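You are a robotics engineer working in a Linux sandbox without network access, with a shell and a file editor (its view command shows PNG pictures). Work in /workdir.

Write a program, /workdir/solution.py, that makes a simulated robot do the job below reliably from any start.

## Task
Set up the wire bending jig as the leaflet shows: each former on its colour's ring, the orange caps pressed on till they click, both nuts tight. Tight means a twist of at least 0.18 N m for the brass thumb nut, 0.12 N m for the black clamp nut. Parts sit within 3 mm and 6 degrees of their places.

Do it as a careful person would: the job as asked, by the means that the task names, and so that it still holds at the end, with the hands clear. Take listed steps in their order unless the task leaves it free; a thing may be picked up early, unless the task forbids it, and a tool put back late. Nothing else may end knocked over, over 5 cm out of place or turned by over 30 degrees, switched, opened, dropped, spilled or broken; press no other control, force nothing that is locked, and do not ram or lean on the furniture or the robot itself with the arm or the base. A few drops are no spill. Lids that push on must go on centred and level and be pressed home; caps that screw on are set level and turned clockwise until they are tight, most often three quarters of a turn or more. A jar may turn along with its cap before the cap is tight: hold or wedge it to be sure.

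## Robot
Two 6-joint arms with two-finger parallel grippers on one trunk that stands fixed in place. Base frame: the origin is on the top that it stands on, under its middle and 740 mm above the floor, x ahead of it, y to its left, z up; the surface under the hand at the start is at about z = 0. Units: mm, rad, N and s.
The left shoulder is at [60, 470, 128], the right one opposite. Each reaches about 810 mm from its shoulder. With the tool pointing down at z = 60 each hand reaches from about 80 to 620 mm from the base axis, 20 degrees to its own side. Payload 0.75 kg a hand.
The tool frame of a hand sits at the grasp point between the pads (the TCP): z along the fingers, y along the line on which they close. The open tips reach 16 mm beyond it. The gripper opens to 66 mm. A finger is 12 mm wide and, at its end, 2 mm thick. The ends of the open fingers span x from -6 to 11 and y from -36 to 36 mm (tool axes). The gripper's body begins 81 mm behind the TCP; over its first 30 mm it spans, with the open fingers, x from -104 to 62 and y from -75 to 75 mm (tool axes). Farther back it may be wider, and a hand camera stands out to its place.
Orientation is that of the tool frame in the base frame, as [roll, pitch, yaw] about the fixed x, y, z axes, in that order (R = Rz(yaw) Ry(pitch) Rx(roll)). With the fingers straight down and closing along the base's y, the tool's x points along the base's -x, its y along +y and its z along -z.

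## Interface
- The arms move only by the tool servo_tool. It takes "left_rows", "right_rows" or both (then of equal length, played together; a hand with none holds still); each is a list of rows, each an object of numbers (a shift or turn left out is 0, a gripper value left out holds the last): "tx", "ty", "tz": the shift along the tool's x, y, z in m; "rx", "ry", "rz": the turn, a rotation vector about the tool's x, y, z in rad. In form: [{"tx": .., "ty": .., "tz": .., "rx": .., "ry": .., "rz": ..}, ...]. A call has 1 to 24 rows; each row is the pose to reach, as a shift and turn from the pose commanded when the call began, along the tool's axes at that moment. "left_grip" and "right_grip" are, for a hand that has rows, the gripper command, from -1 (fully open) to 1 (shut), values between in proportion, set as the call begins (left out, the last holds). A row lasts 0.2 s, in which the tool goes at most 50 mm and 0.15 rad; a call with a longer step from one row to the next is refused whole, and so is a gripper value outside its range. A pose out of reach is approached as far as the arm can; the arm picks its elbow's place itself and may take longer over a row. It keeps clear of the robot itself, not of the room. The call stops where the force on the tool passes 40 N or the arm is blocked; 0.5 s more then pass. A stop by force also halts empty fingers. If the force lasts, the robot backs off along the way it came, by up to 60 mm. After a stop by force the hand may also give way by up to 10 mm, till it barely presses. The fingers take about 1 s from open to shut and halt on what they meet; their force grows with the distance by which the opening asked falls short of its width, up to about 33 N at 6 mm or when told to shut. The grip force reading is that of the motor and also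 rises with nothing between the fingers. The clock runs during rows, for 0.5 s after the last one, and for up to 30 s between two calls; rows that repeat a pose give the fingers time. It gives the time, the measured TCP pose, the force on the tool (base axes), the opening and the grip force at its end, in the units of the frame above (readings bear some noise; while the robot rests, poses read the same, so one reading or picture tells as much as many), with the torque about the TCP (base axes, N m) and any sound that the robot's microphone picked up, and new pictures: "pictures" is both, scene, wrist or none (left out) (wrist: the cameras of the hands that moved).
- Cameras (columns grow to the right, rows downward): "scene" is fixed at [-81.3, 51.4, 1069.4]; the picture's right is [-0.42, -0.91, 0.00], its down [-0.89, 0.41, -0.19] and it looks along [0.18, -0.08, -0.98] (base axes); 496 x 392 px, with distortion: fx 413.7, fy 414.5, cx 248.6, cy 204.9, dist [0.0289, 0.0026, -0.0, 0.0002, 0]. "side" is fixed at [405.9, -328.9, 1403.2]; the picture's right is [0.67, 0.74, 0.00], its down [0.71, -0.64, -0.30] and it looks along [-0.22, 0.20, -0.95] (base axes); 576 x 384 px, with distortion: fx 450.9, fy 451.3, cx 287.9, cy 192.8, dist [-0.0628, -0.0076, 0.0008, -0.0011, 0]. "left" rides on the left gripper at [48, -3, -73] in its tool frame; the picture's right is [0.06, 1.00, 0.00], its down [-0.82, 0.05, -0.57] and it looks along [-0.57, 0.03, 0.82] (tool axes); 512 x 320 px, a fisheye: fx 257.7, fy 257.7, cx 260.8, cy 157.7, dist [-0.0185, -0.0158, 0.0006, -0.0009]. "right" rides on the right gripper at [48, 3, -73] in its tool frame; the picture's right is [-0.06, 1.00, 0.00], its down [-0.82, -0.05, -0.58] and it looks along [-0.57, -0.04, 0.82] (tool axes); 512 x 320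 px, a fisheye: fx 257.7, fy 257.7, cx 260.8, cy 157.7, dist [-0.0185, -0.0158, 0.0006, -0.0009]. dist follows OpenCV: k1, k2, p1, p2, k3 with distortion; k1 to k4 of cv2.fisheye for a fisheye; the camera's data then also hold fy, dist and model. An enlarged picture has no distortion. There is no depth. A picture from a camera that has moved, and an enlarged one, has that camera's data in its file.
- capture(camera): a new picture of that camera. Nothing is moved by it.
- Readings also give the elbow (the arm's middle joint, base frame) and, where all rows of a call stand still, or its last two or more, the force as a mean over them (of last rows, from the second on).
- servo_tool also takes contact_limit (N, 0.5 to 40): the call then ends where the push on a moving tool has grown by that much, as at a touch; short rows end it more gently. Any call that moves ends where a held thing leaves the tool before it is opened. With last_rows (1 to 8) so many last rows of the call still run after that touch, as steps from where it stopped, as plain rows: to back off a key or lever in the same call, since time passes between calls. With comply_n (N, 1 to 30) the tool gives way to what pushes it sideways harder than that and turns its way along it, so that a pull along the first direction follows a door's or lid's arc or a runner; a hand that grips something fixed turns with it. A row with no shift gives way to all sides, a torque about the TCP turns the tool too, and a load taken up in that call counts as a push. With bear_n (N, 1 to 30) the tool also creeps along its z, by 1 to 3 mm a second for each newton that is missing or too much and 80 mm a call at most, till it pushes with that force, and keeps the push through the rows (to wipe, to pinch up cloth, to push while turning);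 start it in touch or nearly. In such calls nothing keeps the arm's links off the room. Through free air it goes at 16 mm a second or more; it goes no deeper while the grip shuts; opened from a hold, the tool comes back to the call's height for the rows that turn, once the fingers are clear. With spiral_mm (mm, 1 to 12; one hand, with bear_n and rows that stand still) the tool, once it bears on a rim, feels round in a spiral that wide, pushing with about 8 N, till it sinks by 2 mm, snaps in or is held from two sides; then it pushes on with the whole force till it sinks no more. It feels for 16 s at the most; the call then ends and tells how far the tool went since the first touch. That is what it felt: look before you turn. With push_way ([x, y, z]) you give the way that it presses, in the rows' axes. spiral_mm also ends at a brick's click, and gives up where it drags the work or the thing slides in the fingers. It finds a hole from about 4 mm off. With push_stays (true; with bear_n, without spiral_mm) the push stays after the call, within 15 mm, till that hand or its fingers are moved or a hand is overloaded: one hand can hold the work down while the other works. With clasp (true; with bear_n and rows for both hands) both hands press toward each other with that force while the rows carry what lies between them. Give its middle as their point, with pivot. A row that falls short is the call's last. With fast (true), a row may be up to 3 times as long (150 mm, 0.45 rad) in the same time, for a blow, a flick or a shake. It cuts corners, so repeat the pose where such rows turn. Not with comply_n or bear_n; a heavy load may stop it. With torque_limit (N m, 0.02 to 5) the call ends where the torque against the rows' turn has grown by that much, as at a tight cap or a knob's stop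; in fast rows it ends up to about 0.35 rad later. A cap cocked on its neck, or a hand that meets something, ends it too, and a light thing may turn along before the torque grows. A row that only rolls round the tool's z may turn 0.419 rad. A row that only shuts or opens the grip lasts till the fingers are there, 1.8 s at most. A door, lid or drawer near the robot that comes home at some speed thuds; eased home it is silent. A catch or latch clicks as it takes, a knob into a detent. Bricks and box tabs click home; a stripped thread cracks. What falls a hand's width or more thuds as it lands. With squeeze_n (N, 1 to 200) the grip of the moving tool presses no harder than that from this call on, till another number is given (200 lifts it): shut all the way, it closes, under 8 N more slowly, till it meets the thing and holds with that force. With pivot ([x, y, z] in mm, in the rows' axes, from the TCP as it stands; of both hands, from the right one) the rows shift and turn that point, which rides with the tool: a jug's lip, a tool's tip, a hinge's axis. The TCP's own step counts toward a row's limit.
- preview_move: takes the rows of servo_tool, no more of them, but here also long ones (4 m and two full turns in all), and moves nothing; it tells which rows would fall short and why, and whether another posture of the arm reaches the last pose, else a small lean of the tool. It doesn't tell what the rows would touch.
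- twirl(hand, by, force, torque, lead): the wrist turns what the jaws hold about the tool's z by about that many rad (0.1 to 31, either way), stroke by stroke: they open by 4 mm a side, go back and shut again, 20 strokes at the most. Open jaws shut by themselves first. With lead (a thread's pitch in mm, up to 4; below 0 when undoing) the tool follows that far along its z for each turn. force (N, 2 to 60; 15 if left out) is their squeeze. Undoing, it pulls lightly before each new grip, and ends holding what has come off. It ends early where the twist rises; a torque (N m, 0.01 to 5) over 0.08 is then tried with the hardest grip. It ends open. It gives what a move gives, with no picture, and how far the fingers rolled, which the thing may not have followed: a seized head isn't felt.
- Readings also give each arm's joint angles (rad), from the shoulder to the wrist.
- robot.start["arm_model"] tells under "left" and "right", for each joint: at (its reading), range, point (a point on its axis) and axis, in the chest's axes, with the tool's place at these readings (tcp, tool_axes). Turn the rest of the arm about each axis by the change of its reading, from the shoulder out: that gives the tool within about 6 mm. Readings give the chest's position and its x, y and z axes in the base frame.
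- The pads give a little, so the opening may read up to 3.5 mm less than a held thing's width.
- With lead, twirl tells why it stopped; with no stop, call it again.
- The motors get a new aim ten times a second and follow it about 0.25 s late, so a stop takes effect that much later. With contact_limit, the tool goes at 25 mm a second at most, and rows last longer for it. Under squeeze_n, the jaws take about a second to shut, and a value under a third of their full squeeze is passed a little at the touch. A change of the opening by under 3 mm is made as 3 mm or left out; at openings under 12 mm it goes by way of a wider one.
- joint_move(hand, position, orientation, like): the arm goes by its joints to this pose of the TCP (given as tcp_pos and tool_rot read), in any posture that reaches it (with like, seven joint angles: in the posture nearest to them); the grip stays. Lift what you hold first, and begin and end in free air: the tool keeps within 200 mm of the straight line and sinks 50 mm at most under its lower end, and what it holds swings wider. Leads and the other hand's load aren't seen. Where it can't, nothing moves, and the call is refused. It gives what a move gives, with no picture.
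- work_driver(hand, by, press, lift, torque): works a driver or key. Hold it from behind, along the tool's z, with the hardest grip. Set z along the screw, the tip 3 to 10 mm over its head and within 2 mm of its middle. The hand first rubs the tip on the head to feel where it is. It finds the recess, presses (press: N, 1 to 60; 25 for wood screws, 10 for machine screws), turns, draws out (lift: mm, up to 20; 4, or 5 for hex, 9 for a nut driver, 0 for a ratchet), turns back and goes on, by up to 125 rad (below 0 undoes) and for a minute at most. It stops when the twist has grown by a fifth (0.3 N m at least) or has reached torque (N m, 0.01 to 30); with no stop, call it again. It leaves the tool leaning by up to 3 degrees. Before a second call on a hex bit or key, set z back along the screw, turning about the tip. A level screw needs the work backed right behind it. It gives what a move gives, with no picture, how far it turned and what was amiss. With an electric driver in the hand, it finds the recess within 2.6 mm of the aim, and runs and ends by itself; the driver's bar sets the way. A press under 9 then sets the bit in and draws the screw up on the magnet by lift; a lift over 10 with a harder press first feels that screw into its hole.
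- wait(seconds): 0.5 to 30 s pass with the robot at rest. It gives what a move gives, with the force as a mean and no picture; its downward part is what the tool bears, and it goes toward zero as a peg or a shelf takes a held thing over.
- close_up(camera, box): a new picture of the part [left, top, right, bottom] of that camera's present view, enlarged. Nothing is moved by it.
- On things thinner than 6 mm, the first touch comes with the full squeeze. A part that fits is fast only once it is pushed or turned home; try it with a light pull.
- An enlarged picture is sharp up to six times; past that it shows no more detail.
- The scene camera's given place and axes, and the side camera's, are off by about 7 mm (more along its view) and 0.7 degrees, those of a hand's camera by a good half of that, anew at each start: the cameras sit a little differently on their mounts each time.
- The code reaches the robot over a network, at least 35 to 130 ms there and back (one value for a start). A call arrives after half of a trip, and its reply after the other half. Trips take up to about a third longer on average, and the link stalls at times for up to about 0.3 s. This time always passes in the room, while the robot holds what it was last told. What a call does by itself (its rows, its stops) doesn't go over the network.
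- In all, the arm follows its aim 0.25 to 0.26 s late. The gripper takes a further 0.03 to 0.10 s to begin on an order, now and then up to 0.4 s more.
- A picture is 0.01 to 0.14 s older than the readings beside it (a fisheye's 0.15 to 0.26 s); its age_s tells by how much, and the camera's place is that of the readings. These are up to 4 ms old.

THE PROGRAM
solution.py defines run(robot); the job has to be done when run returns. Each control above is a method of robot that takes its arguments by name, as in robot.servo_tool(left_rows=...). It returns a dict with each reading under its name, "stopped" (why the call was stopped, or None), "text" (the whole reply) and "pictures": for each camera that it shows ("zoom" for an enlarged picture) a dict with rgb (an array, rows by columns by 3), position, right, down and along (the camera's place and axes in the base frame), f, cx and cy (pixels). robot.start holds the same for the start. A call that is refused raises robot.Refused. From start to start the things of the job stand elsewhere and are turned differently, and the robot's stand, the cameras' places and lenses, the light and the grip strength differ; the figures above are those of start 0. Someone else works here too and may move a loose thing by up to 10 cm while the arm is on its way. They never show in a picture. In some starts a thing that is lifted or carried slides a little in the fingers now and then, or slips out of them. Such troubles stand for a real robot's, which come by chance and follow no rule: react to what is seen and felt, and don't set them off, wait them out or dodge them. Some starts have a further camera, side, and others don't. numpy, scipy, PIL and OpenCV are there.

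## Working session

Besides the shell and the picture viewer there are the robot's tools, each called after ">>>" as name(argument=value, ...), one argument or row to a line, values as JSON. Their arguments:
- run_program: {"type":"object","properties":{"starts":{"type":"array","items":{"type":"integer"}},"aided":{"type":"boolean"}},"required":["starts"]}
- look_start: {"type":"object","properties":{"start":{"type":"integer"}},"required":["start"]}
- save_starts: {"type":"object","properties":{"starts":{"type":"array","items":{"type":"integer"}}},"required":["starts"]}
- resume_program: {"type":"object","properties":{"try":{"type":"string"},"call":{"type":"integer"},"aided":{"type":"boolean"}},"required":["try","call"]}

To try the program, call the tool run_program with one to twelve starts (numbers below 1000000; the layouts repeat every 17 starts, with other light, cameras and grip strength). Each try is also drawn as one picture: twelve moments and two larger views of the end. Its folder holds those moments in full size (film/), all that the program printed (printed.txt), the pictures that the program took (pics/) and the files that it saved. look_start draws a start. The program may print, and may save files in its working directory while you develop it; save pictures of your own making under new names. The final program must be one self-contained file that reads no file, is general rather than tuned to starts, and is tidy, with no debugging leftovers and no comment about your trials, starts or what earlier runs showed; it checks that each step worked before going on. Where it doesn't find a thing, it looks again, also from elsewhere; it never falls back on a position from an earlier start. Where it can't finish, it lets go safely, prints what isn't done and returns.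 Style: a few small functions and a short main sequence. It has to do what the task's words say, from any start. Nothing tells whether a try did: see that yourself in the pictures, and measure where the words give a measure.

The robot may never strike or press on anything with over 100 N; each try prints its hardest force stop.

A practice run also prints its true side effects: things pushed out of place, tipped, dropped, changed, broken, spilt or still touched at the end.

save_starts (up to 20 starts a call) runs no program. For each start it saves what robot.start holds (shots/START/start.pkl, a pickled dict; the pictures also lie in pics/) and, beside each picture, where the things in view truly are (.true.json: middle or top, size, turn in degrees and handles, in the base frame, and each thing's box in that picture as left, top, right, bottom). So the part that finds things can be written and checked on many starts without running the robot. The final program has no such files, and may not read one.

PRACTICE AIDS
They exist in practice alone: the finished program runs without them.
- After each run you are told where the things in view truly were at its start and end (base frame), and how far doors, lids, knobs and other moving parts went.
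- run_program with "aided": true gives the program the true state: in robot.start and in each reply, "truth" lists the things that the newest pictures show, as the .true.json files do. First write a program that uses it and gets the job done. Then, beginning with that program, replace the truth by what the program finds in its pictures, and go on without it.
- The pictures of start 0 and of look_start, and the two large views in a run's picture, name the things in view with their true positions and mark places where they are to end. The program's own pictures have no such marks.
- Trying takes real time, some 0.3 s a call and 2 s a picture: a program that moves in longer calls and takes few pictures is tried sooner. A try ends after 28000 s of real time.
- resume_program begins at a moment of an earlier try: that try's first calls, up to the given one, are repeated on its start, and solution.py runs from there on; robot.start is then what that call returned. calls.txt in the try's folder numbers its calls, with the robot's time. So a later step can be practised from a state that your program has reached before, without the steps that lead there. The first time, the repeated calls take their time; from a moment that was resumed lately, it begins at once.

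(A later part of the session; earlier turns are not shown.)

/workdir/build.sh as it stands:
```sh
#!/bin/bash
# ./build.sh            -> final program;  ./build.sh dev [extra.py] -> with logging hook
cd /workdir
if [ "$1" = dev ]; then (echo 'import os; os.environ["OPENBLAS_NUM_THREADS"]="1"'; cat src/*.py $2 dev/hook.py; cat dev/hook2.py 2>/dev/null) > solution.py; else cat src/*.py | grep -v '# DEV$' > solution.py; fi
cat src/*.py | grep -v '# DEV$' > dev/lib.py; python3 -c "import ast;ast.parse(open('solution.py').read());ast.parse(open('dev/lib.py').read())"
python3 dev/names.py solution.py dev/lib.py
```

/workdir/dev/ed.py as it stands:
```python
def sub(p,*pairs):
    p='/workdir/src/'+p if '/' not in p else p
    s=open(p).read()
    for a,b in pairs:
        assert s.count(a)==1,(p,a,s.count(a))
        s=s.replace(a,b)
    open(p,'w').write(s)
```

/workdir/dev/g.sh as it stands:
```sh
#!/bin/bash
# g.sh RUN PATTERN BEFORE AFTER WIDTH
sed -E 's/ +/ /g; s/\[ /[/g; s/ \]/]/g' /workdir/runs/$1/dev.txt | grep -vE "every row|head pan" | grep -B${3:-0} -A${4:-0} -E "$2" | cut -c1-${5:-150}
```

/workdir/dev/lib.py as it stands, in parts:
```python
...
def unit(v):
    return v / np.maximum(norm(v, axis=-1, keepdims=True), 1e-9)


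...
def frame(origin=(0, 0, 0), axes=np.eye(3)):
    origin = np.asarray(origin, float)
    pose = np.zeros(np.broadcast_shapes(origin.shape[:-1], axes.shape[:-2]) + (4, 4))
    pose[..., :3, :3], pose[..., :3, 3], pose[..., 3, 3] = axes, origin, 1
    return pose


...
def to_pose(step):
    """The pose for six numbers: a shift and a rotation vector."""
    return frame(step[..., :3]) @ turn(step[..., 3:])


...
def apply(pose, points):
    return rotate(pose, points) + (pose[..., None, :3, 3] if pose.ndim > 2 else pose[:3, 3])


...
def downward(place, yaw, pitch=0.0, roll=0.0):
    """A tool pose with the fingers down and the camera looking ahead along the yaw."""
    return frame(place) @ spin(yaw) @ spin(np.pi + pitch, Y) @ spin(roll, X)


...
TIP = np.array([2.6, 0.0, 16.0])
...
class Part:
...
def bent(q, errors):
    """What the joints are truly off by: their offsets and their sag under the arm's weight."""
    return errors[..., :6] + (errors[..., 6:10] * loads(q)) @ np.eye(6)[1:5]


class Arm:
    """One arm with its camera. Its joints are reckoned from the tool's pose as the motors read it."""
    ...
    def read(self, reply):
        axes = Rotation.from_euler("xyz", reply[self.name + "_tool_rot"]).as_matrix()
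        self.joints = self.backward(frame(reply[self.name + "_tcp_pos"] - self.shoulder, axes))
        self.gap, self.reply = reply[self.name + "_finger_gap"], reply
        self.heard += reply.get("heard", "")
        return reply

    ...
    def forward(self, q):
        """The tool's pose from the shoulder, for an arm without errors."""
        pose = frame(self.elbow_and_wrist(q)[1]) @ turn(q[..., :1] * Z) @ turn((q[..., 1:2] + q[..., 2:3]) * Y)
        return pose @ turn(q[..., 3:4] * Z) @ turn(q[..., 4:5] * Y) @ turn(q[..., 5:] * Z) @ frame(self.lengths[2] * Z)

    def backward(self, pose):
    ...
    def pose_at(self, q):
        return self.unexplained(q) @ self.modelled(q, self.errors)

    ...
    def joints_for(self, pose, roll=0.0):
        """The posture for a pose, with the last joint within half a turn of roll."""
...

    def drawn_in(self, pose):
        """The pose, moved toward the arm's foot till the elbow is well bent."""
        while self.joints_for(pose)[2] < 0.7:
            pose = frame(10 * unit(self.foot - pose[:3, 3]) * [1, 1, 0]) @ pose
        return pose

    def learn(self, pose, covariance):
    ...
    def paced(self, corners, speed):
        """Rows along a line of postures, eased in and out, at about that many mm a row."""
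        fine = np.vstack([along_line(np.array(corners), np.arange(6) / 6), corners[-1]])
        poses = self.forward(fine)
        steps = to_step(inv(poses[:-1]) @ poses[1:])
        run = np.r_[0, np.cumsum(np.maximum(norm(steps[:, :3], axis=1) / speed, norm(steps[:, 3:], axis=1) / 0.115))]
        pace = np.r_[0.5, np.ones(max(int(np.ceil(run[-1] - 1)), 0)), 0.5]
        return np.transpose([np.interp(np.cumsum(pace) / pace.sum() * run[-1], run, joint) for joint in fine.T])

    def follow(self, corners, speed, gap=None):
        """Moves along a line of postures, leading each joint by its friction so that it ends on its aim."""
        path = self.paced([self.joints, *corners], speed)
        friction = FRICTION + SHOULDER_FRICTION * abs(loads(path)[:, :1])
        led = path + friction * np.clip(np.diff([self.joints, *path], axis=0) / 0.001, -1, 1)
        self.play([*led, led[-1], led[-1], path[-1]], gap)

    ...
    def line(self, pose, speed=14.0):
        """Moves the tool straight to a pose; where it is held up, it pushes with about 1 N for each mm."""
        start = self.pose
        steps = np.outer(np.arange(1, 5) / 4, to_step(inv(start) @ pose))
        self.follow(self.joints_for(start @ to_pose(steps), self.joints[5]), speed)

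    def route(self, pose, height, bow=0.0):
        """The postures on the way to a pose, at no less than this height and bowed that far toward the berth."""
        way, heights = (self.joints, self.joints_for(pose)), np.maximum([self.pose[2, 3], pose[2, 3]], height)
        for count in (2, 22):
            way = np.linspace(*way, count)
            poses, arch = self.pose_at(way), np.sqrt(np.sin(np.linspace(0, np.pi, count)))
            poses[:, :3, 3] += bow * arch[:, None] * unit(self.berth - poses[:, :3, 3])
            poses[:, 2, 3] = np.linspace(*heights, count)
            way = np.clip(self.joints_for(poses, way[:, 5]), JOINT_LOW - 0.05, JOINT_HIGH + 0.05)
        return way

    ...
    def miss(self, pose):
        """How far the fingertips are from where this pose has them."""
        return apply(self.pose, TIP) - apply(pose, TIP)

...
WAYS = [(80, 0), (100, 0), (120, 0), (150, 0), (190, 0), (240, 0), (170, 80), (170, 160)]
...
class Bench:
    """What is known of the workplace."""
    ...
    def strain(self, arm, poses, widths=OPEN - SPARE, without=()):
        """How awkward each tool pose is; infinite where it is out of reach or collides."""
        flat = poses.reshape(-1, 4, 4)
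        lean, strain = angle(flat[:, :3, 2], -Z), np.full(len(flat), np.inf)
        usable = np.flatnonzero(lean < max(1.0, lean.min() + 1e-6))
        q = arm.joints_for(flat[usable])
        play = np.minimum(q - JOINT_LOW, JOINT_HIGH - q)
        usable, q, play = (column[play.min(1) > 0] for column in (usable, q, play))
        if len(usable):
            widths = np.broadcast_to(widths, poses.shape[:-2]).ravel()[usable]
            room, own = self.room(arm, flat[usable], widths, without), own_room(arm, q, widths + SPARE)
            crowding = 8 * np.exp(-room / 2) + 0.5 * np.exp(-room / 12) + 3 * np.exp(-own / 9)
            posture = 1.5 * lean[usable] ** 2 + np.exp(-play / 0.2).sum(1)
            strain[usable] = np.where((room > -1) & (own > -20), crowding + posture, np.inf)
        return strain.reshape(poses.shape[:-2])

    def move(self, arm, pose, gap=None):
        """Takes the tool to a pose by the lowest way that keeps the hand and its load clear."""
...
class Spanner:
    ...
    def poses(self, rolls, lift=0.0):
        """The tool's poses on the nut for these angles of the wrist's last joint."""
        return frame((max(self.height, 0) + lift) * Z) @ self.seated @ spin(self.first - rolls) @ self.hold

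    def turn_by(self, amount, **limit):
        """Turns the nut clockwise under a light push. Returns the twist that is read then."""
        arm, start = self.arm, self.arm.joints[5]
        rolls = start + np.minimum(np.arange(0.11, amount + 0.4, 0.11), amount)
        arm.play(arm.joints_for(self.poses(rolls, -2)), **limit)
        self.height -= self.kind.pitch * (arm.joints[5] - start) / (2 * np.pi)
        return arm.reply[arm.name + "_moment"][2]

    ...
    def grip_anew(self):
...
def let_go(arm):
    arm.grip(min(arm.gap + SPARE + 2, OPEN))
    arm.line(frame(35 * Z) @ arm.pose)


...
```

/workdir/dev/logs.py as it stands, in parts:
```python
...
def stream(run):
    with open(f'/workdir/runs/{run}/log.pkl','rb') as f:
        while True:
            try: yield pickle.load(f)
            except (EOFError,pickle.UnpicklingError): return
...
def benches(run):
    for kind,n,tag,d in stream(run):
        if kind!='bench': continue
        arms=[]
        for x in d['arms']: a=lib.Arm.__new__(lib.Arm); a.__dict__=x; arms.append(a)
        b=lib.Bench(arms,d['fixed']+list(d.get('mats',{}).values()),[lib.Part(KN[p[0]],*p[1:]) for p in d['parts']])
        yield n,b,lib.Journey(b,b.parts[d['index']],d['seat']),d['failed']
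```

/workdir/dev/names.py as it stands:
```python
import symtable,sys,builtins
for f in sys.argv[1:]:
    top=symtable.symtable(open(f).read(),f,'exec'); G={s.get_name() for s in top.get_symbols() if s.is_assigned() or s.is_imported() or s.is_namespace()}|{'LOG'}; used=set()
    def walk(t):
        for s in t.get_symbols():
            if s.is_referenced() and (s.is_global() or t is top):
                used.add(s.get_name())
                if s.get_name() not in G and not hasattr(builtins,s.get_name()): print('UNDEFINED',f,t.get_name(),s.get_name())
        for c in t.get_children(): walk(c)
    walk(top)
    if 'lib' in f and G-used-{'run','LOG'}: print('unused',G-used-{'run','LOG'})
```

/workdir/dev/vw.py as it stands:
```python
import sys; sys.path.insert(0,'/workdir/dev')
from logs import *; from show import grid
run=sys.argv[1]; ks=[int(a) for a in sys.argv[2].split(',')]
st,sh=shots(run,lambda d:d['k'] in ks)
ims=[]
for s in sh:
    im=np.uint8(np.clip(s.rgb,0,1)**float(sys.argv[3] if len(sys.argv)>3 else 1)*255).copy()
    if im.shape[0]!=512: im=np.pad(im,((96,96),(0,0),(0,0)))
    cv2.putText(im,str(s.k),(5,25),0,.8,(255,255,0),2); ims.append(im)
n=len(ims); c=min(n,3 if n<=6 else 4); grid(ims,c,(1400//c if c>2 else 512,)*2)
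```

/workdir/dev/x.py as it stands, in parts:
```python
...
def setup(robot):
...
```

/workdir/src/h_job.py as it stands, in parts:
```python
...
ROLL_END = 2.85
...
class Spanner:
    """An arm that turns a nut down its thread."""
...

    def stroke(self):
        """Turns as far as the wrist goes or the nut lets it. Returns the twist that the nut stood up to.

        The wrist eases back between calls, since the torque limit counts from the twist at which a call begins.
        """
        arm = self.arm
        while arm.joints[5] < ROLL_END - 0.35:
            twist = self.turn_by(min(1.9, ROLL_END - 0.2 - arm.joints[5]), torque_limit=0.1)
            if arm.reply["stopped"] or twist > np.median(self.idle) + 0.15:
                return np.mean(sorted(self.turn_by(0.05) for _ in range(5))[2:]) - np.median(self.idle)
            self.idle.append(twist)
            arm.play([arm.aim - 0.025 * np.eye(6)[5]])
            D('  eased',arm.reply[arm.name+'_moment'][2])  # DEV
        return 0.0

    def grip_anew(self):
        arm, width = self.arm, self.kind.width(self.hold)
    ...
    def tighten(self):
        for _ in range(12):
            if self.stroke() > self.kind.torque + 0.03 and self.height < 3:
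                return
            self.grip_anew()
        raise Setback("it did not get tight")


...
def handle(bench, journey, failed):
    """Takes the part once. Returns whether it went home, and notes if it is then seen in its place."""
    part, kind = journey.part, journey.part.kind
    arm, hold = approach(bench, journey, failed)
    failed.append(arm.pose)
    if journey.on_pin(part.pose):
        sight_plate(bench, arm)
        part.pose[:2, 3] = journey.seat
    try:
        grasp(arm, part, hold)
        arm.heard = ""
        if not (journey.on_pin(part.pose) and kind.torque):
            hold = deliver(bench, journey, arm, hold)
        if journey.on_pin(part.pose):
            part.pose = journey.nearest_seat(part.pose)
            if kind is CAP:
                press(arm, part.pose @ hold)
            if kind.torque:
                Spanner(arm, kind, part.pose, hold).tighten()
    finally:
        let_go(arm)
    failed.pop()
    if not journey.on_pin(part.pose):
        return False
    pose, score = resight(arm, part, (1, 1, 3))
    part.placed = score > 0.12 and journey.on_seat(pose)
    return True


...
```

>>> resume_program(
  try="027_start114",
  call=798,
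  aided=true,
)

```text
start 114: the program ran to its end; ended at 1688 s after 29 calls; force stops 0; side effects: none; picture: runs/028_start114/film.png
truly, at the start (base frame, mm): wire jig plate middle [330.0, -5.0, 35.0], turned -90.0 degrees; gold wire spool middle [470.0, 397.0, 23.0], turned -36.0 degrees; brown brake disc middle [420.0, 297.0, 15.0], turned -90.0 degrees; steel roller middle [397.0, 398.0, 17.0], turned -143.0 degrees; steel roller middle [421.0, 220.0, 17.0], turned 9.0 degrees; steel roller middle [362.0, 245.0, 17.0], turned -90.0 degrees; red former middle [259.0, -430.0, 10.0], turned 137.0 degrees; yellow former middle [361.0, -434.0, 10.0], turned 108.0 degrees; green former middle [412.0, -271.0, 20.0], turned 0.0 degrees; blue former middle [358.0, -250.0, 20.0], turned -90.0 degrees; purple former middle [470.0, -261.0, 10.0], turned -37.0 degrees; slotted wire guide middle [310.0, -280.0, 26.0], turned 0.0 degrees; brass thumb nut middle [471.0, 195.0, 8.0], turned -152.0 degrees; orange axle cap middle [311.0, 429.0, 8.0], turned 148.0 degrees; orange axle cap middle [478.0, 320.0, 8.0], turned 52.0 degrees; orange axle cap middle [260.0, 423.0, 8.0], turned -180.0 degrees
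truly, at the end (base frame, mm): wire jig plate middle [330.0, -5.0, 35.0], turned -90.0 degrees; gold wire spool middle [358.0, 125.0, 31.0], turned -122.0 degrees; brown brake disc middle [358.0, 125.0, 51.0], turned 31.0 degrees; steel roller middle [314.0, 29.0, 23.0], turned -60.0 degrees; steel roller middle [354.0, 3.0, 23.0], turned 159.0 degrees; steel roller middle [354.0, 53.0, 23.0], turned 40.0 degrees; red former middle [366.0, -67.0, 26.0], turned 49.0 degrees; yellow former middle [292.0, -87.0, 26.0], turned 9.0 degrees; green former middle [376.0, -131.0, 26.0], turned -76.0 degrees; blue former middle [328.0, -151.0, 26.0], turned -38.0 degrees; purple former middle [284.0, -32.0, 26.0], turned 84.0 degrees; slotted wire guide middle [289.0, 93.0, 32.0], turned -90.0 degrees; brass thumb nut middle [358.0, 125.0, 63.0], turned -103.0 degrees; orange axle cap middle [354.0, 53.0, 38.0], turned 106.0 degrees; orange axle cap middle [314.0, 29.0, 38.0], turned 92.0 degrees; orange axle cap middle [354.0, 3.0, 38.0], turned -73.0 degrees
0.11 -2 0.15 stopped in row 3  dj 0.07 M 0.01 -0.27 [-0.1 -1.5 -0. ] 29.2
0.11 -2 0.2 NO dj 0.43 M 0.04 0.33 [-0.3 -2.2 -0. ] 28.4
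0.04 -2 0.15 stopped in row 3  dj 0.03 M 0.03 -0.22 [-0.4 -1.2 -0.1] 29.0
0.04 -2 0.2 NO dj 0.44 M 0.07 0.25 [-0.3 -1.2 -0.2] 28.4
0.3 -2 0.15 NO dj 0.44 M 0.05 0.24 [-0.4 -1.8 -0.3] 28.4
0.11 0 0.15 NO dj 0.44 M 0.04 0.25 [-0.5 -0.4 -0.2] 28.4
real 64 cpu 3 pics 0
```

```bash
cd /workdir/dev; python3 - <<'E'
s=open('xnut.py').read(); s=s[:s.index('def run')]; open('xsetup.py','w').write(s)
E
cat > xnut.py <<'E'
def run(robot):
    arm,sp=setup(robot); h0=sp.hold
    for dx,dz in ((0,0),(0,3.5),(-2.6,0),(0,-4)):
        sp.hold=h0@frame([dx,0,dz]); sp.grip_anew(); j=arm.joints[5]; R=[]
        for k in range(22):
            m=sp.turn_by(.075); R.append((arm.joints[5]-j,m,arm.gap))
        R=np.array(R); print('dx,dz',dx,dz,arm.miss(sp.poses(arm.joints[5])).round(1)); print(' j',*(R[:,0]*100).round().astype(int)); print(' M',*(R[:,1]*100).round().astype(int)); print(' g',*(R[:,2]*10-280).round().astype(int))
    let_go(arm)
E
cat xblob.py xsetup.py xnut.py > x.py; cd ..; ./build.sh dev dev/x.py
```

```text
(no output)
```

>>> resume_program(
  try="027_start114",
  call=798,
  aided=true,
)

```text
start 114: the program ran to its end; ended at 1782 s after 98 calls; force stops 0; side effects: none; picture: runs/029_start114/film.png
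truly, at the start (base frame, mm): wire jig plate middle [330.0, -5.0, 35.0], turned -90.0 degrees; gold wire spool middle [470.0, 397.0, 23.0], turned -36.0 degrees; brown brake disc middle [420.0, 297.0, 15.0], turned -90.0 degrees; steel roller middle [397.0, 398.0, 17.0], turned -143.0 degrees; steel roller middle [421.0, 220.0, 17.0], turned 9.0 degrees; steel roller middle [362.0, 245.0, 17.0], turned -90.0 degrees; red former middle [259.0, -430.0, 10.0], turned 137.0 degrees; yellow former middle [361.0, -434.0, 10.0], turned 108.0 degrees; green former middle [412.0, -271.0, 20.0], turned 0.0 degrees; blue former middle [358.0, -250.0, 20.0], turned -90.0 degrees; purple former middle [470.0, -261.0, 10.0], turned -37.0 degrees; slotted wire guide middle [310.0, -280.0, 26.0], turned 0.0 degrees; brass thumb nut middle [471.0, 195.0, 8.0], turned -152.0 degrees; orange axle cap middle [311.0, 429.0, 8.0], turned 148.0 degrees; orange axle cap middle [478.0, 320.0, 8.0], turned 52.0 degrees; orange axle cap middle [260.0, 423.0, 8.0], turned -180.0 degrees
truly, at the end (base frame, mm): wire jig plate middle [330.0, -4.0, 35.0], turned -90.0 degrees; gold wire spool middle [358.0, 126.0, 31.0], turned -121.0 degrees; brown brake disc middle [358.0, 126.0, 51.0], turned 31.0 degrees; steel roller middle [314.0, 29.0, 23.0], turned -60.0 degrees; steel roller middle [354.0, 4.0, 23.0], turned 159.0 degrees; steel roller middle [354.0, 53.0, 23.0], turned 40.0 degrees; red former middle [366.0, -66.0, 26.0], turned 50.0 degrees; yellow former middle [292.0, -87.0, 26.0], turned 9.0 degrees; green former middle [376.0, -130.0, 26.0], turned -76.0 degrees; blue former middle [328.0, -150.0, 26.0], turned -38.0 degrees; purple former middle [284.0, -32.0, 26.0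], turned 84.0 degrees; slotted wire guide middle [289.0, 93.0, 32.0], turned -90.0 degrees; brass thumb nut middle [358.0, 126.0, 63.0], turned -114.0 degrees; orange axle cap middle [354.0, 54.0, 38.0], turned 106.0 degrees; orange axle cap middle [314.0, 30.0, 38.0], turned 92.0 degrees; orange axle cap middle [354.0, 4.0, 38.0], turned -73.0 degrees
dx,dz 0 0 [-9.9 -7.8  0.1]
 j 6 12 19 26 32 39 45 51 57 63 69 75 82 89 96 102 108 114 121 128 134 140
 M 26 12 18 19 20 17 40 26 40 38 36 17 26 27 34 26 57 65 28 24 31 52
 g 10 12 12 12 8 4 4 4 6 8 10 8 4 0 0 -8 -8 -8 -18 -26 -32 -36
dx,dz 0 3.5 [-11.1  -7.4  -0.4]
 j 6 13 19 25 31 37 44 50 57 64 70 77 84 90 97 105 112 119 127 134 141 149
 M 28 36 40 45 40 23 29 25 13 23 33 34 35 21 27 31 39 36 8 17 33 24
 g 4 4 8 8 10 8 4 2 4 4 4 8 8 4 0 -2 -2 -8 -18 -28 -34 -40
dx,dz -2.6 0 [7.2 4.4 0.2]
 j 6 13 18 25 31 38 45 52 59 67 73 81 88 95 103 110 117 124 132 140 148 156
 M 27 39 41 38 29 24 24 19 26 39 34 32 31 29 19 16 33 29 32 17 18 29
 g 4 4 8 10 12 12 12 8 4 4 8 10 12 12 10 4 4 4 6 4 -2 -4
CRASH ~~~~~~~^^^^^^^^^^^^^^^^^^^^^^^^^^^^^^^^^^^^^^^^^^^^^^^^
  File "solution.py", line 1692, in _pl
    try: _play(self,path,gap,**k)
         ~~~~~^^^^^^^^^^^^^^^^^^^
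  File "solution.py", line 757, in play
    raise Setback(f"the {self.name} arm was {stopped}")
<run_path>.Setback: the left arm was stopped in row 4 (left hand): the held thing left the tool; the commanded pose is now the measured one

real 242 cpu 2 pics 0
```

```bash
cd /workdir/dev; python3 - <<'E'
from ed import sub
sub('h_job.py',
('''    def stroke(self):
        """Turns as far as the wrist goes or the nut lets it. Returns the twist that the nut stood up to.
''','''    def wrench(self):
        """Turns on in small steps. Returns whether the nut has stood up to enough twist.

        The fingers slip on the nut's corners and bite on its flats, so they may have to go round from flat to flat.
        """
        arm, twists = self.arm, []
        while len(twists) < 11 and arm.joints[5] < ROLL_END and norm(arm.miss(self.poses(arm.joints[5]))[:2]) < 4:
            twists.append(self.turn_by(0.07) - np.median(self.idle))
            if sum(twists[-3:]) / 3 > self.kind.torque + 0.055:
                return True
        return False

    def stroke(self):
        """Turns as far as the wrist goes or the nut lets it. Returns whether the nut is fast.
'''),
('return np.mean(sorted(self.turn_by(0.05) for _ in range(5))[2:]) - np.median(self.idle)','return self.wrench()'),
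('''        return 0.0

    def grip_anew''','''        return False

    def grip_anew'''),
('''        for _ in range(12):
            if self.stroke() > self.kind.torque + 0.03 and self.height < 3:''','''        for _ in range(14):
            if self.stroke() and self.height < 3:'''))
E
python3 - <<'E'
import re,glob,numpy as np,collections
R=[]
for f in sorted(glob.glob('/workdir/runs/02[3467]_*/dev.txt')):
    kind=None;cur=None;uns=0
    for l in open(f):
        if '=====' in l: kind=l.split('===== ')[1].strip()
        if 'UNSETTLED' in l: uns=1
        m=re.search(r'\] goal \[(.*?)\] \[(.*?)\] lean ([\d.]+) strain (\S+) miss \[(.*?)\] elbow ([\d.]+)',l)
        if m:
            g=np.array(m[1].split(),float); miss=np.array(m[5].split(),float)
            cur=dict(run=f[14:-8],kind=kind,g=g,lean=float(m[3]),xy=np.hypot(*miss[:2]),el=float(m[6]),seek=0,uns=uns); uns=0
            if abs(g[0])<75 and abs(g[1])<170: R.append(cur)
        if 'SEEK' in l: cur['seek']+=1
for lo,hi in ((0,.5),(.5,.6),(.6,.7),(.7,.85),(.85,1),(1,1.3),(1.3,1.7),(1.7,3)):
    S=[r for r in R if lo<=r['el']<hi]
    if S: print(lo,hi,len(S),'xy %.2f max %.2f'%(np.mean([r['xy'] for r in S]),max(r['xy'] for r in S)),'seek',sum(r['seek']>0 for r in S),'uns',sum(r['uns'] for r in S),dict(collections.Counter(r['kind'][:6] for r in S)) if hi<1.1 else '')
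print([(r['run'][:3]+r['run'][9:],r['el'],round(r['lean']),round(r['xy'],1),r['seek']) for r in R if 'guide' in r['kind']])
print(collections.Counter((r['kind'][:6]) for r in R if r['seek']))
E
./g.sh 027_start113 "UNSETTLED" 12 0 150; ./g.sh 027_start118 "would not go" 34 0 130 | grep -v ">>"
```

```text
0 0.5 23 xy 0.92 max 2.70 seek 5 uns 13 {'steel ': 7, 'slotte': 7, 'orange': 9}
0.5 0.6 13 xy 1.18 max 2.49 seek 3 uns 5 {'steel ': 6, 'orange': 5, 'slotte': 2}
0.6 0.7 7 xy 0.48 max 1.09 seek 0 uns 0 {'steel ': 2, 'orange': 3, 'slotte': 2}
0.7 0.85 27 xy 0.65 max 1.98 seek 3 uns 2 {'steel ': 14, 'orange': 9, 'gold w': 1, 'brown ': 1, 'brass ': 1, 'slotte': 1}
0.85 1 19 xy 0.77 max 2.17 seek 1 uns 2 {'steel ': 4, 'slotte': 3, 'gold w': 4, 'brown ': 3, 'brass ': 4, 'orange': 1}
1 1.3 97 xy 0.51 max 2.45 seek 8 uns 1 
1.3 1.7 80 xy 0.56 max 2.03 seek 1 uns 0 
1.7 3 45 xy 0.54 max 1.85 seek 4 uns 0 
[('02440', 0.4, 10, np.float64(0.8), 0), ('02444', 0.99, 0, np.float64(0.5), 0), ('02447', 1.09, 0, np.float64(1.1), 0), ('02448', 0.48, 0, np.float64(1.2), 0), ('02454', 1.08, 0, np.float64(0.6), 0), ('0247', 1.13, 0, np.float64(0.3), 0), ('026103', 0.92, 0, np.float64(0.4), 0), ('026104', 0.43, 10, np.float64(0.3), 0), ('026106', 0.68, 10, np.float64(0.1), 0), ('027103', 0.92, 0, np.float64(0.5), 0), ('027105', 1.11, 0, np.float64(1.2), 0), ('027106', 0.68, 10, np.float64(0.7), 0), ('027107', 0.74, 10, np.float64(1.5), 0), ('027109', 1.17, 0, np.float64(0.3), 0), ('027113', 0.42, 0, np.float64(2.0), 1), ('027113', 1.6, 0, np.float64(0.4), 0), ('027114', 0.51, 10, np.float64(0.8), 0), ('027115', 1.07, 0, np.float64(1.2), 0), ('027116', 0.49, 0, np.float64(0.5), 0), ('027117', 0.44, 10, np.float64(2.3), 1), ('027118', 0.55, 10, np.float64(0.3), 0), ('027121', 0.4, 10, np.float64(1.5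), 0)]
Counter({'steel ': 12, 'black ': 4, 'brown ': 3, 'orange': 3, 'slotte': 2, 'red fo': 1})
[242 591s #57] hold 0.32 [0.03 0.1 -0.04]
[242 591s #57] rival -0.11
[243 593s #57] goal [75. -340. 25.7] [0. 0. 1.] lean 49.98 strain 1.29 miss [0.73 1.56 4.39] elbow 1.99
[244 595s #57] sink [-0.51 1.88 0.68] [-1.8, 0.2, 1.7] 25.1
[250 606s #59] part slotted wire guide [73.24 -338.15 25.87] 0 0.48 TRUE [74. -339. 26.] 0
[253 611s #59] grasp right strain 0.21 lean 0.0 slant 0.0 own 115.62
[254 611s #60] resight 0.42 [-0.12 0.31 0.09]
[257 616s #60] gripped 13.0 14.0 [-0.43 -0.49 0.28 -0.06 -0.06 -0.09]
[258 616s #61] hold 0.17 [0.6 0.42 0.06]
[261 623s #62] hold 0.16 [0.05 0.03 0.18]
[261 623s #62] rival 0.02
[262 623s #63] plate 0.22 [0.44 -0.85 -0.87 -0.11 -0.14 0.03]
[266 630s #63] UNSETTLED [1.47 1.42 5.67] 13.0
[696 1507s #177] ===== red former
[700 1515s #179] part red former [122.53 -198.16 16.72] 18 0.49 TRUE [123. -198. 17.] 18
[703 1522s #179] grasp right strain 0.43 lean 18.37 slant 0.0 own 314.31
[704 1522s #180] resight 0.42 [0.27 0.48 -0.43]
[709 1530s #180] gripped 42.8 45.78 [-1.01 0.62 0.87 -0.3 -0.16 0.08]
[710 1530s #181] hold 0.2 [0.29 0.45 0.01]
[713 1537s #182] hold 0.24 [-0.12 0.01 -0.1]
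[713 1537s #182] rival -0.16
[714 1537s #183] plate 0.28 [-0.11 -0.49 -0.25 -0.03 0.04 -0.03]
[716 1541s #183] goal [36. -62. 25.6] [0. 0. 1.] lean 0.05 strain 0.5 miss [0.27 -0. 19.64] elbow 1.12
[717 1543s #183] sink [0.22 0.1 13.43] [-1.1, -0.8, -1.0] 42.8
[718 1545s #183] sink [0.11 0.05 6.78] [-1.6, -0.8, -0.8] 42.8
[719 1547s #183] sink [0.33 0.44 6.54] [0.5, 0.7, 5.6] 42.8
[719 1547s #183] SEEK [0.33 0.44 6.54]
[721 1565s #183] sought [-0.69 0.17 7.66]
[722 1567s #183] sink [0.03 0.14 6.79] [-6.4, -7.5, 2.6] 42.8
[722 1567s #183] SEEK [0.03 0.14 6.79]
[724 1585s #183] sought [0.32 0.14 6.79]
[725 1587s #183] sink [0.14 0.37 6.53] [-3.5, -3.4, 4.8] 42.8
[725 1587s #183] SEEK [0.14 0.37 6.53]
[727 1605s #183] sought [-0.61 0.26 7.5]
[728 1607s #183] sink [-0.34 0.62 6.41] [-7.0, -9.2, 4.1] 42.8
[728 1607s #183] SEEK [-0.34 0.62 6.41]
[730 1626s #183] sought [0.11 0.55 6.62]
[734 1637s #183] sink [-1.2 0.08 6.67] [-1.6, -1.0, 0.4] 42.8
[735 1639s #183] sink [0.03 0.69 6.22] [-2.5, -2.7, 12.8] 42.8
[737 1642s #183] SETBACK it would not go down
```

```bash
cd /workdir/dev; python3 vw.py 027_start113 61,62,64,65,66,67 0.6; ./g.sh 027_start106 "SETBACK" 9 0 150 | grep -v ">>"
```

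```text
[218 519s #51] hold 0.24 [0.49 0.12 0.02]
[221 524s #52] hold 0.34 [-0.14 -0.01 0.02]
[221 524s #52] rival -0.05
[222 526s #52] goal [15. -325. 17.] [0.5 0.87 0.] lean 9.98 strain 0.3 miss [-0.1 0.33 5.12] elbow 2.06
[223 528s #52] sink [-0.37 0.28 -1.36] [0.0, 0.2, -0.6] 30.8
[229 538s #54] part slotted wire guide [14.42 -324.39 16.46] 90 0.44 TRUE [14. -326. 17.] 90
[232 567s #54] grasp right strain 1.82 lean 40.49 slant 50.0 own 146.28
[233 567s #55] resight 0.41 [-0.07 0.36 -0.1]
[235 571s #55] UNSETTLED [1.22 -1.98 5.09] 35.6
[237 574s #55] SETBACK the fingers did not get round it
```

View /workdir/dev/v.png

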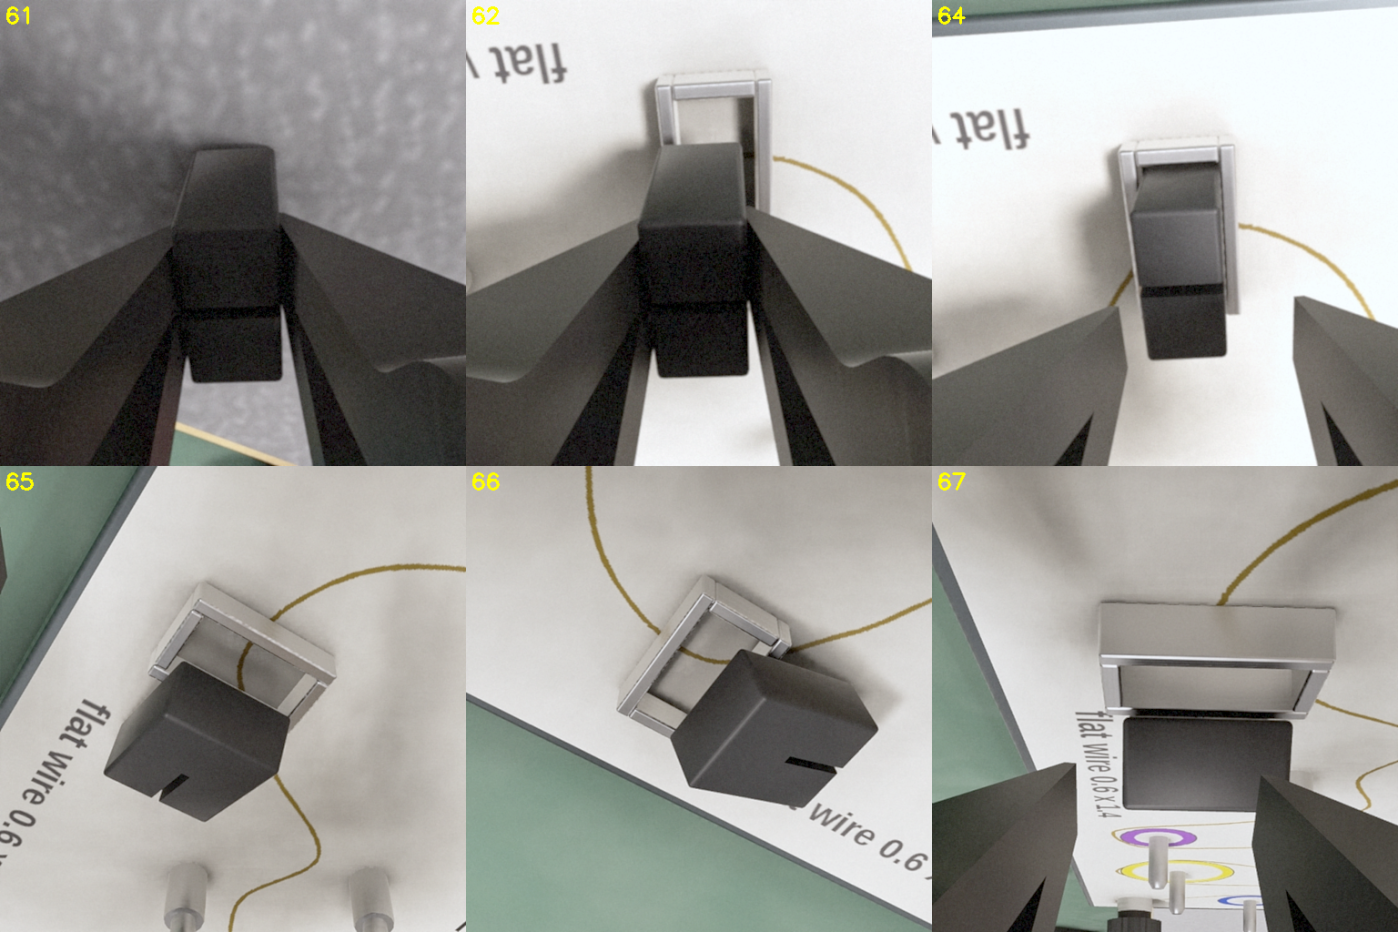

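```bash
cd /workdir/dev; cat > t18.py <<'E'
from logs import *; from lib import *
np.set_printoptions(precision=2,suppress=True,linewidth=220)
run='027_start113'
b=[x for x in benches(run) if x[0]>276][0][1]; A={a.name:a for a in b.arms}
calls={}
for kind,n,tag,d in stream(run):
    if n>282: break
    if kind=='call': calls[n]=d
    if kind=='play' and n>=273:
        name,q,aim,path,cnt,q1,gap,k,g=d; a=A[name]
        print(n,name,cnt,'from',a.pose_at(q)[:3,3],q,'to',a.pose_at(q1)[:3,3],q1,'gap',gap,g,calls[n][2].get('heard'),calls[n][2]['t'])
        if n>276:
            rows=np.array([list(r.values()) for r in calls[n][1][name+'_rows']])*[1000,1000,1000,1,1,1]
            P=a.forward(aim)@to_pose(rows); Q=a.backward(P); print('   ',a.pose_at(Q)[:7,:3,3].round().tolist(),Q[:7,2],Q[:7,5])
E
python3 t18.py
```

```text
273 right 5 from [-38.44  98.45  44.57] [1.34 1.13 0.48 0.02 1.51 1.36] to [-37.33  98.89  42.6 ] [1.34 1.15 0.44 0.02 1.54 1.35] gap None 12.9 None 657.4
274 right 4 from [-37.33  98.89  42.6 ] [1.34 1.15 0.44 0.02 1.54 1.35] to [-36.75 100.79  44.48] [1.34 1.16 0.43 0.02 1.54 1.35] gap 24.9 24.9 None 658.7
275 right 7 from [-36.75 100.79  44.48] [1.34 1.16 0.43 0.02 1.54 1.35] to [-35.65 103.62  71.3 ] [1.33 1.2  0.26 0.02 1.67 1.35] gap None 24.9 None 660.6
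278 right 27 from [-35.65 103.62  71.3 ] [1.33 1.2  0.26 0.02 1.67 1.35] to [  83.07 -435.9   181.31] [ 0.09 -0.12  1.86  0.03  1.41  0.11] gap 66.0 65.5 None 667.4
    [[-26.0, 66.0, 80.0], [-20.0, 31.0, 80.0], [-17.0, -5.0, 80.0], [-19.0, -40.0, 79.0], [-25.0, -76.0, 78.0], [-35.0, -110.0, 77.0], [-48.0, -143.0, 77.0]] [0.72 0.99 1.21 1.4  1.58 1.74 1.89] [1.32 1.28 1.26 1.24 1.23 1.23 1.25]
279 left 15 from [ 76.99 443.18 187.39] [-0.2  -0.17  1.88  0.13  1.41 -0.17] to [-60.2  138.21  84.37] [-1.32  0.31  1.73  0.13  1.08 -0.25] gap 66.0 65.9 None 671.1
    [[83.0, 426.0, 182.0], [87.0, 394.0, 172.0], [87.0, 361.0, 162.0], [82.0, 328.0, 153.0], [74.0, 296.0, 143.0], [61.0, 266.0, 134.0], [45.0, 237.0, 125.0]] [1.87 1.86 1.85 1.84 1.83 1.81 1.8 ] [-0.18 -0.19 -0.19 -0.2  -0.21 -0.22 -0.22]
281 left 20 from [-60.2  138.21  84.37] [-1.32  0.31  1.73  0.13  1.08 -0.25] to [ -1.82 121.94  85.48] [-1.19  0.41  1.58  0.13  1.13  1.45] gap 66.0 65.9 None 675.9
    [[-60.0, 136.0, 107.0], [-56.0, 136.0, 125.0], [-52.0, 135.0, 119.0], [-48.0, 134.0, 119.0], [-44.0, 132.0, 119.0], [-40.0, 131.0, 119.0], [-35.0, 129.0, 119.0]] [1.69 1.65 1.64 1.63 1.62 1.61 1.6 ] [-0.25 -0.19 -0.07  0.05  0.17  0.3   0.42]
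```

```bash
cd /workdir/dev; cat >> t18.py <<'E'
a=A['right']
aim=[d for kind,n,tag,d in stream(run) if kind=='play' and n==278][0][2]
rows=np.array([list(r.values()) for r in calls[277][1]['right_rows']])*[1000,1000,1000,1,1,1]
Q=a.backward(a.forward(aim)@to_pose(rows)); print(np.c_[a.pose_at(Q)[:,:3,3],Q][:9]); print(calls[277][2]['text'][:200])
E
python3 t18.py | tail -14
```

```text
 [-51.92  34.29  53.18   1.34   1.27   0.25   0.02   2.03   1.36]
 [-52.19  15.74  55.15   1.33   1.28   0.24   0.02   2.12   1.35]
 [-17.43   8.54  71.83   1.26   1.24   0.25   0.02   2.12   1.28]
 [  9.54   3.39  82.98   1.2    1.21   0.26   0.02   2.09   1.22]
 [ 25.49   9.08 108.08   1.18   1.14   0.28   0.02   2.03   1.2 ]
 [ 41.57  12.85 134.54   1.15   1.07   0.31   0.01   1.96   1.17]]
t: 664.2
left_tcp_pos: [309.8, 445.7, 189.7]
left_tool_rot: [3.019, 0.04, 3.096]
left_ft_force: [-0.3, -0.4, 0.3]
left_moment: [-0.02, -0.03, -0.03]
left_finger_gap: 65.9
left_gripper_force: 0.1
left_
```

```bash
cd /workdir/dev; cat >> t18.py <<'E'
print('----')
print(np.c_[a.pose_at(Q)[:,:3,3],Q][:4])
a.joints=[d for kind,n,tag,d in stream(run) if kind=='play' and n==278][0][1]
for h,bow in WAYS:
    r=a.route(downward(a.berth,0.),h,bow); P=a.pose_at(r)
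    print(h,bow,'z',P[:9,2,3].round(),'el',r[:6,2],'pitch',r[:6,4],'w4',abs(r[:,3]).max().round(2))
E
python3 t18.py | sed -n '/----/,$p'
```

```text
----
[[-38.16  93.12  61.42   1.33   1.22   0.25   0.02   1.72   1.35]
 [-42.85  73.3   56.6    1.33   1.24   0.25   0.02   1.82   1.36]
 [-47.47  53.47  53.66   1.34   1.25   0.25   0.02   1.93   1.36]
 [-51.92  34.29  53.18   1.34   1.27   0.25   0.02   2.03   1.36]]
80 0 z [ 44.  85.  90.  95. 101. 106. 111. 116. 121.] el [0.25 0.29 0.42 0.52 0.62 0.72] pitch [1.81 1.73 1.68 1.63 1.59 1.56] w4 0.02
100 0 z [ 40.  46.  78. 113. 117. 121. 125. 129. 133.] el [0.25 0.25 0.25 0.33 0.47 0.59] pitch [2.09 2.09 2.02 1.92 1.85 1.79] w4 0.02
120 0 z [ 60.  64.  69. 130. 133. 136. 139. 143. 146.] el [0.25 0.25 0.25 0.3  0.45 0.57] pitch [2.12 2.12 2.12 1.96 1.89 1.83] w4 0.02
150 0 z [ 88.  92.  96. 152. 157. 159. 161. 163. 164.] el [0.25 0.25 0.25 0.25 0.41 0.55] pitch [2.17 2.17 2.16 2.04 1.95 1.88] w4 0.02
190 0 z [120. 123. 126. 130. 190. 190. 190. 190. 190.] el [0.25 0.25 0.25 0.25 0.34 0.5 ] pitch [2.17 2.17 2.17 2.17 2.04 1.96] w4 0.02
240 0 z [159. 163. 167. 171. 176. 240. 240. 240. 240.] el [0.25 0.25 0.25 0.25 0.25 0.34] pitch [2.17 2.17 2.17 2.17 2.17 2.13] w4 0.02
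170 80 z [104. 171. 172. 173. 173. 174. 175. 176. 177.] el [0.25 0.38 0.6  0.75 0.87 0.98] pitch [2.17 2.02 1.91 1.84 1.78 1.73] w4 0.02
170 160 z [104. 171. 172. 173. 173. 174. 175. 176. 177.] el [0.25 0.68 0.9  1.05 1.16 1.26] pitch [2.17 1.89 1.79 1.73 1.68 1.64] w4 0.02
```

```bash
cd /workdir/dev; cp lib.py libold.py; python3 - <<'E'
from ed import sub
sub('d_arm.py',
('''    def drawn_in(self, pose):
        """The pose, moved toward the arm's foot till the elbow is well bent."""
        while self.joints_for(pose)[2] < 0.7:
            pose = frame(10 * unit(self.foot - pose[:3, 3]) * [1, 1, 0]) @ pose
        return pose
''','''    def drawn_in(self, poses, bend=0.7):
        """The poses, moved toward the arm's foot till the elbow is bent that much."""
        while (far := self.joints_for(poses)[..., 2:3] < bend).any():
            poses = frame(3 * far * unit(self.foot - poses[..., :3, 3]) * [1, 1, 0]) @ poses
        return poses
'''),
('way = np.clip(self.joints_for(poses, way[:, 5]),','way = np.clip(self.joints_for(self.drawn_in(poses, 0.45), way[:, 5]),'),
('self.follow(self.joints_for(start @ to_pose(steps), self.joints[5]), speed)','self.follow(self.joints_for(self.drawn_in(start @ to_pose(steps), 0.25), self.joints[5]), speed)'),
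('''        run = np.r_[0, np.cumsum(np.maximum(norm(steps[:, :3], axis=1) / speed, norm(steps[:, 3:], axis=1) / 0.115))]
''','''        needs = norm(steps[:, :3], axis=1) / speed, norm(steps[:, 3:], axis=1) / 0.115, abs(np.diff(fine[:, 2])) / 0.16
        run = np.r_[0, np.cumsum(np.max(needs, 0))]
'''))
sub('e_plan.py',('np.exp(-play / 0.2).sum(1)','np.exp(-play / 0.2).sum(1) + 7 * np.exp(-q[:, 2] / 0.2)'))
E
cd ..; ./build.sh dev; cd dev; cat > t19.py <<'E'
from logs import *; from lib import *; import libold,glob,time
np.set_printoptions(precision=2,suppress=True,linewidth=220)
R=[];T=[0,0]
for run in ('027_start113','027_start121','027_start103'):
    b=None
    for kind,n,tag,d in stream(run):
        if kind=='bench': b=d
        if kind=='play' and b and d[4]>11 and not d[7] and norm((d[1]-d[5])[:3])>.05:
            name,q,aim,path,cnt,q1,gap,k,g=d; r=[]
            for i,m in enumerate((libold,lib)):
                arms=[]
                for x in b['arms']: a=m.Arm.__new__(m.Arm); a.__dict__=dict(x); arms.append(a)
                kn={k.name:k for k in m.KINDS}
                B=m.Bench(arms,b['fixed'],[m.Part(kn[p[0]],*p[1:]) for p in b['parts']]); a=arms[name=='right']; a.joints=a.aim=q
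                out=[]
                def play(path,gap=None): out.append(np.array(path)); a.joints=a.aim=path[-1]
                a.play=play; goal=a.pose_at(path[-1]); t=time.time(); B.move(a,goal); T[i]+=time.time()-t
                tips=apply(a.pose_at(np.vstack([q,out[0]])),TIP[None])[:,0]
                away=np.minimum(norm((tips-tips[0])[:,:2],axis=1),norm((tips-tips[-1])[:,:2],axis=1))>12
                r+=[tips[:,2].min()-min(tips[0,2],tips[-1,2]),tips[away,2].min() if away.any() else 99,len(tips)]
            R.append(r)
R=np.array(R); print(len(R),T); print(np.percentile(R,[0,1,5,50,100],axis=0)); print((R[:,[0,3]]<-8).sum(0))
E
OPENBLAS_NUM_THREADS=1 python3 t19.py
```

```text
225 [26.65556263923645, 29.91595697402954]
[[-16.82  37.58  12.    -6.57  60.58  12.  ]
 [ -6.39  60.95  13.    -6.27  61.33  13.  ]
 [ -5.42  62.25  13.    -5.37  62.36  13.  ]
 [  0.    80.21  19.     0.    80.21  19.  ]
 [  0.   175.81  42.     0.   175.81  42.  ]]
[1 0]
```

```bash
cd /workdir
cat dev/tw.py; ./build.sh dev; awk 'length>120' src/*.py | grep -v DEV
```

```text
import sys,re,glob
for d in sorted(glob.glob(f'/workdir/runs/{sys.argv[1]}*')):
    L=open(d+'/dev.txt').read().split('\n'); s=''; cur=[]
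    for l in L:
        m=re.search(r'roll (\S+) (\S+) (\S+) M (\S+) (\S+)',l)
        if m: cur.append([float(x) for x in m.groups()])
        if '===== brass' in l: s+='\n     B '
        m=re.search(r'stroke (\S+) (\S+) (\S+)',l)
        if m:
            if float(m[1]): c=cur[-6:]; s+='[h%.1f idle%s j%.2f+%.2f M %s] '%(float(m[2]),m[3][1:],c[0][1],c[-1][1]-c[0][1],' '.join('%d'%(100*x[3]) for x in c))
            cur=[]
    print(d[-2:],s)
```

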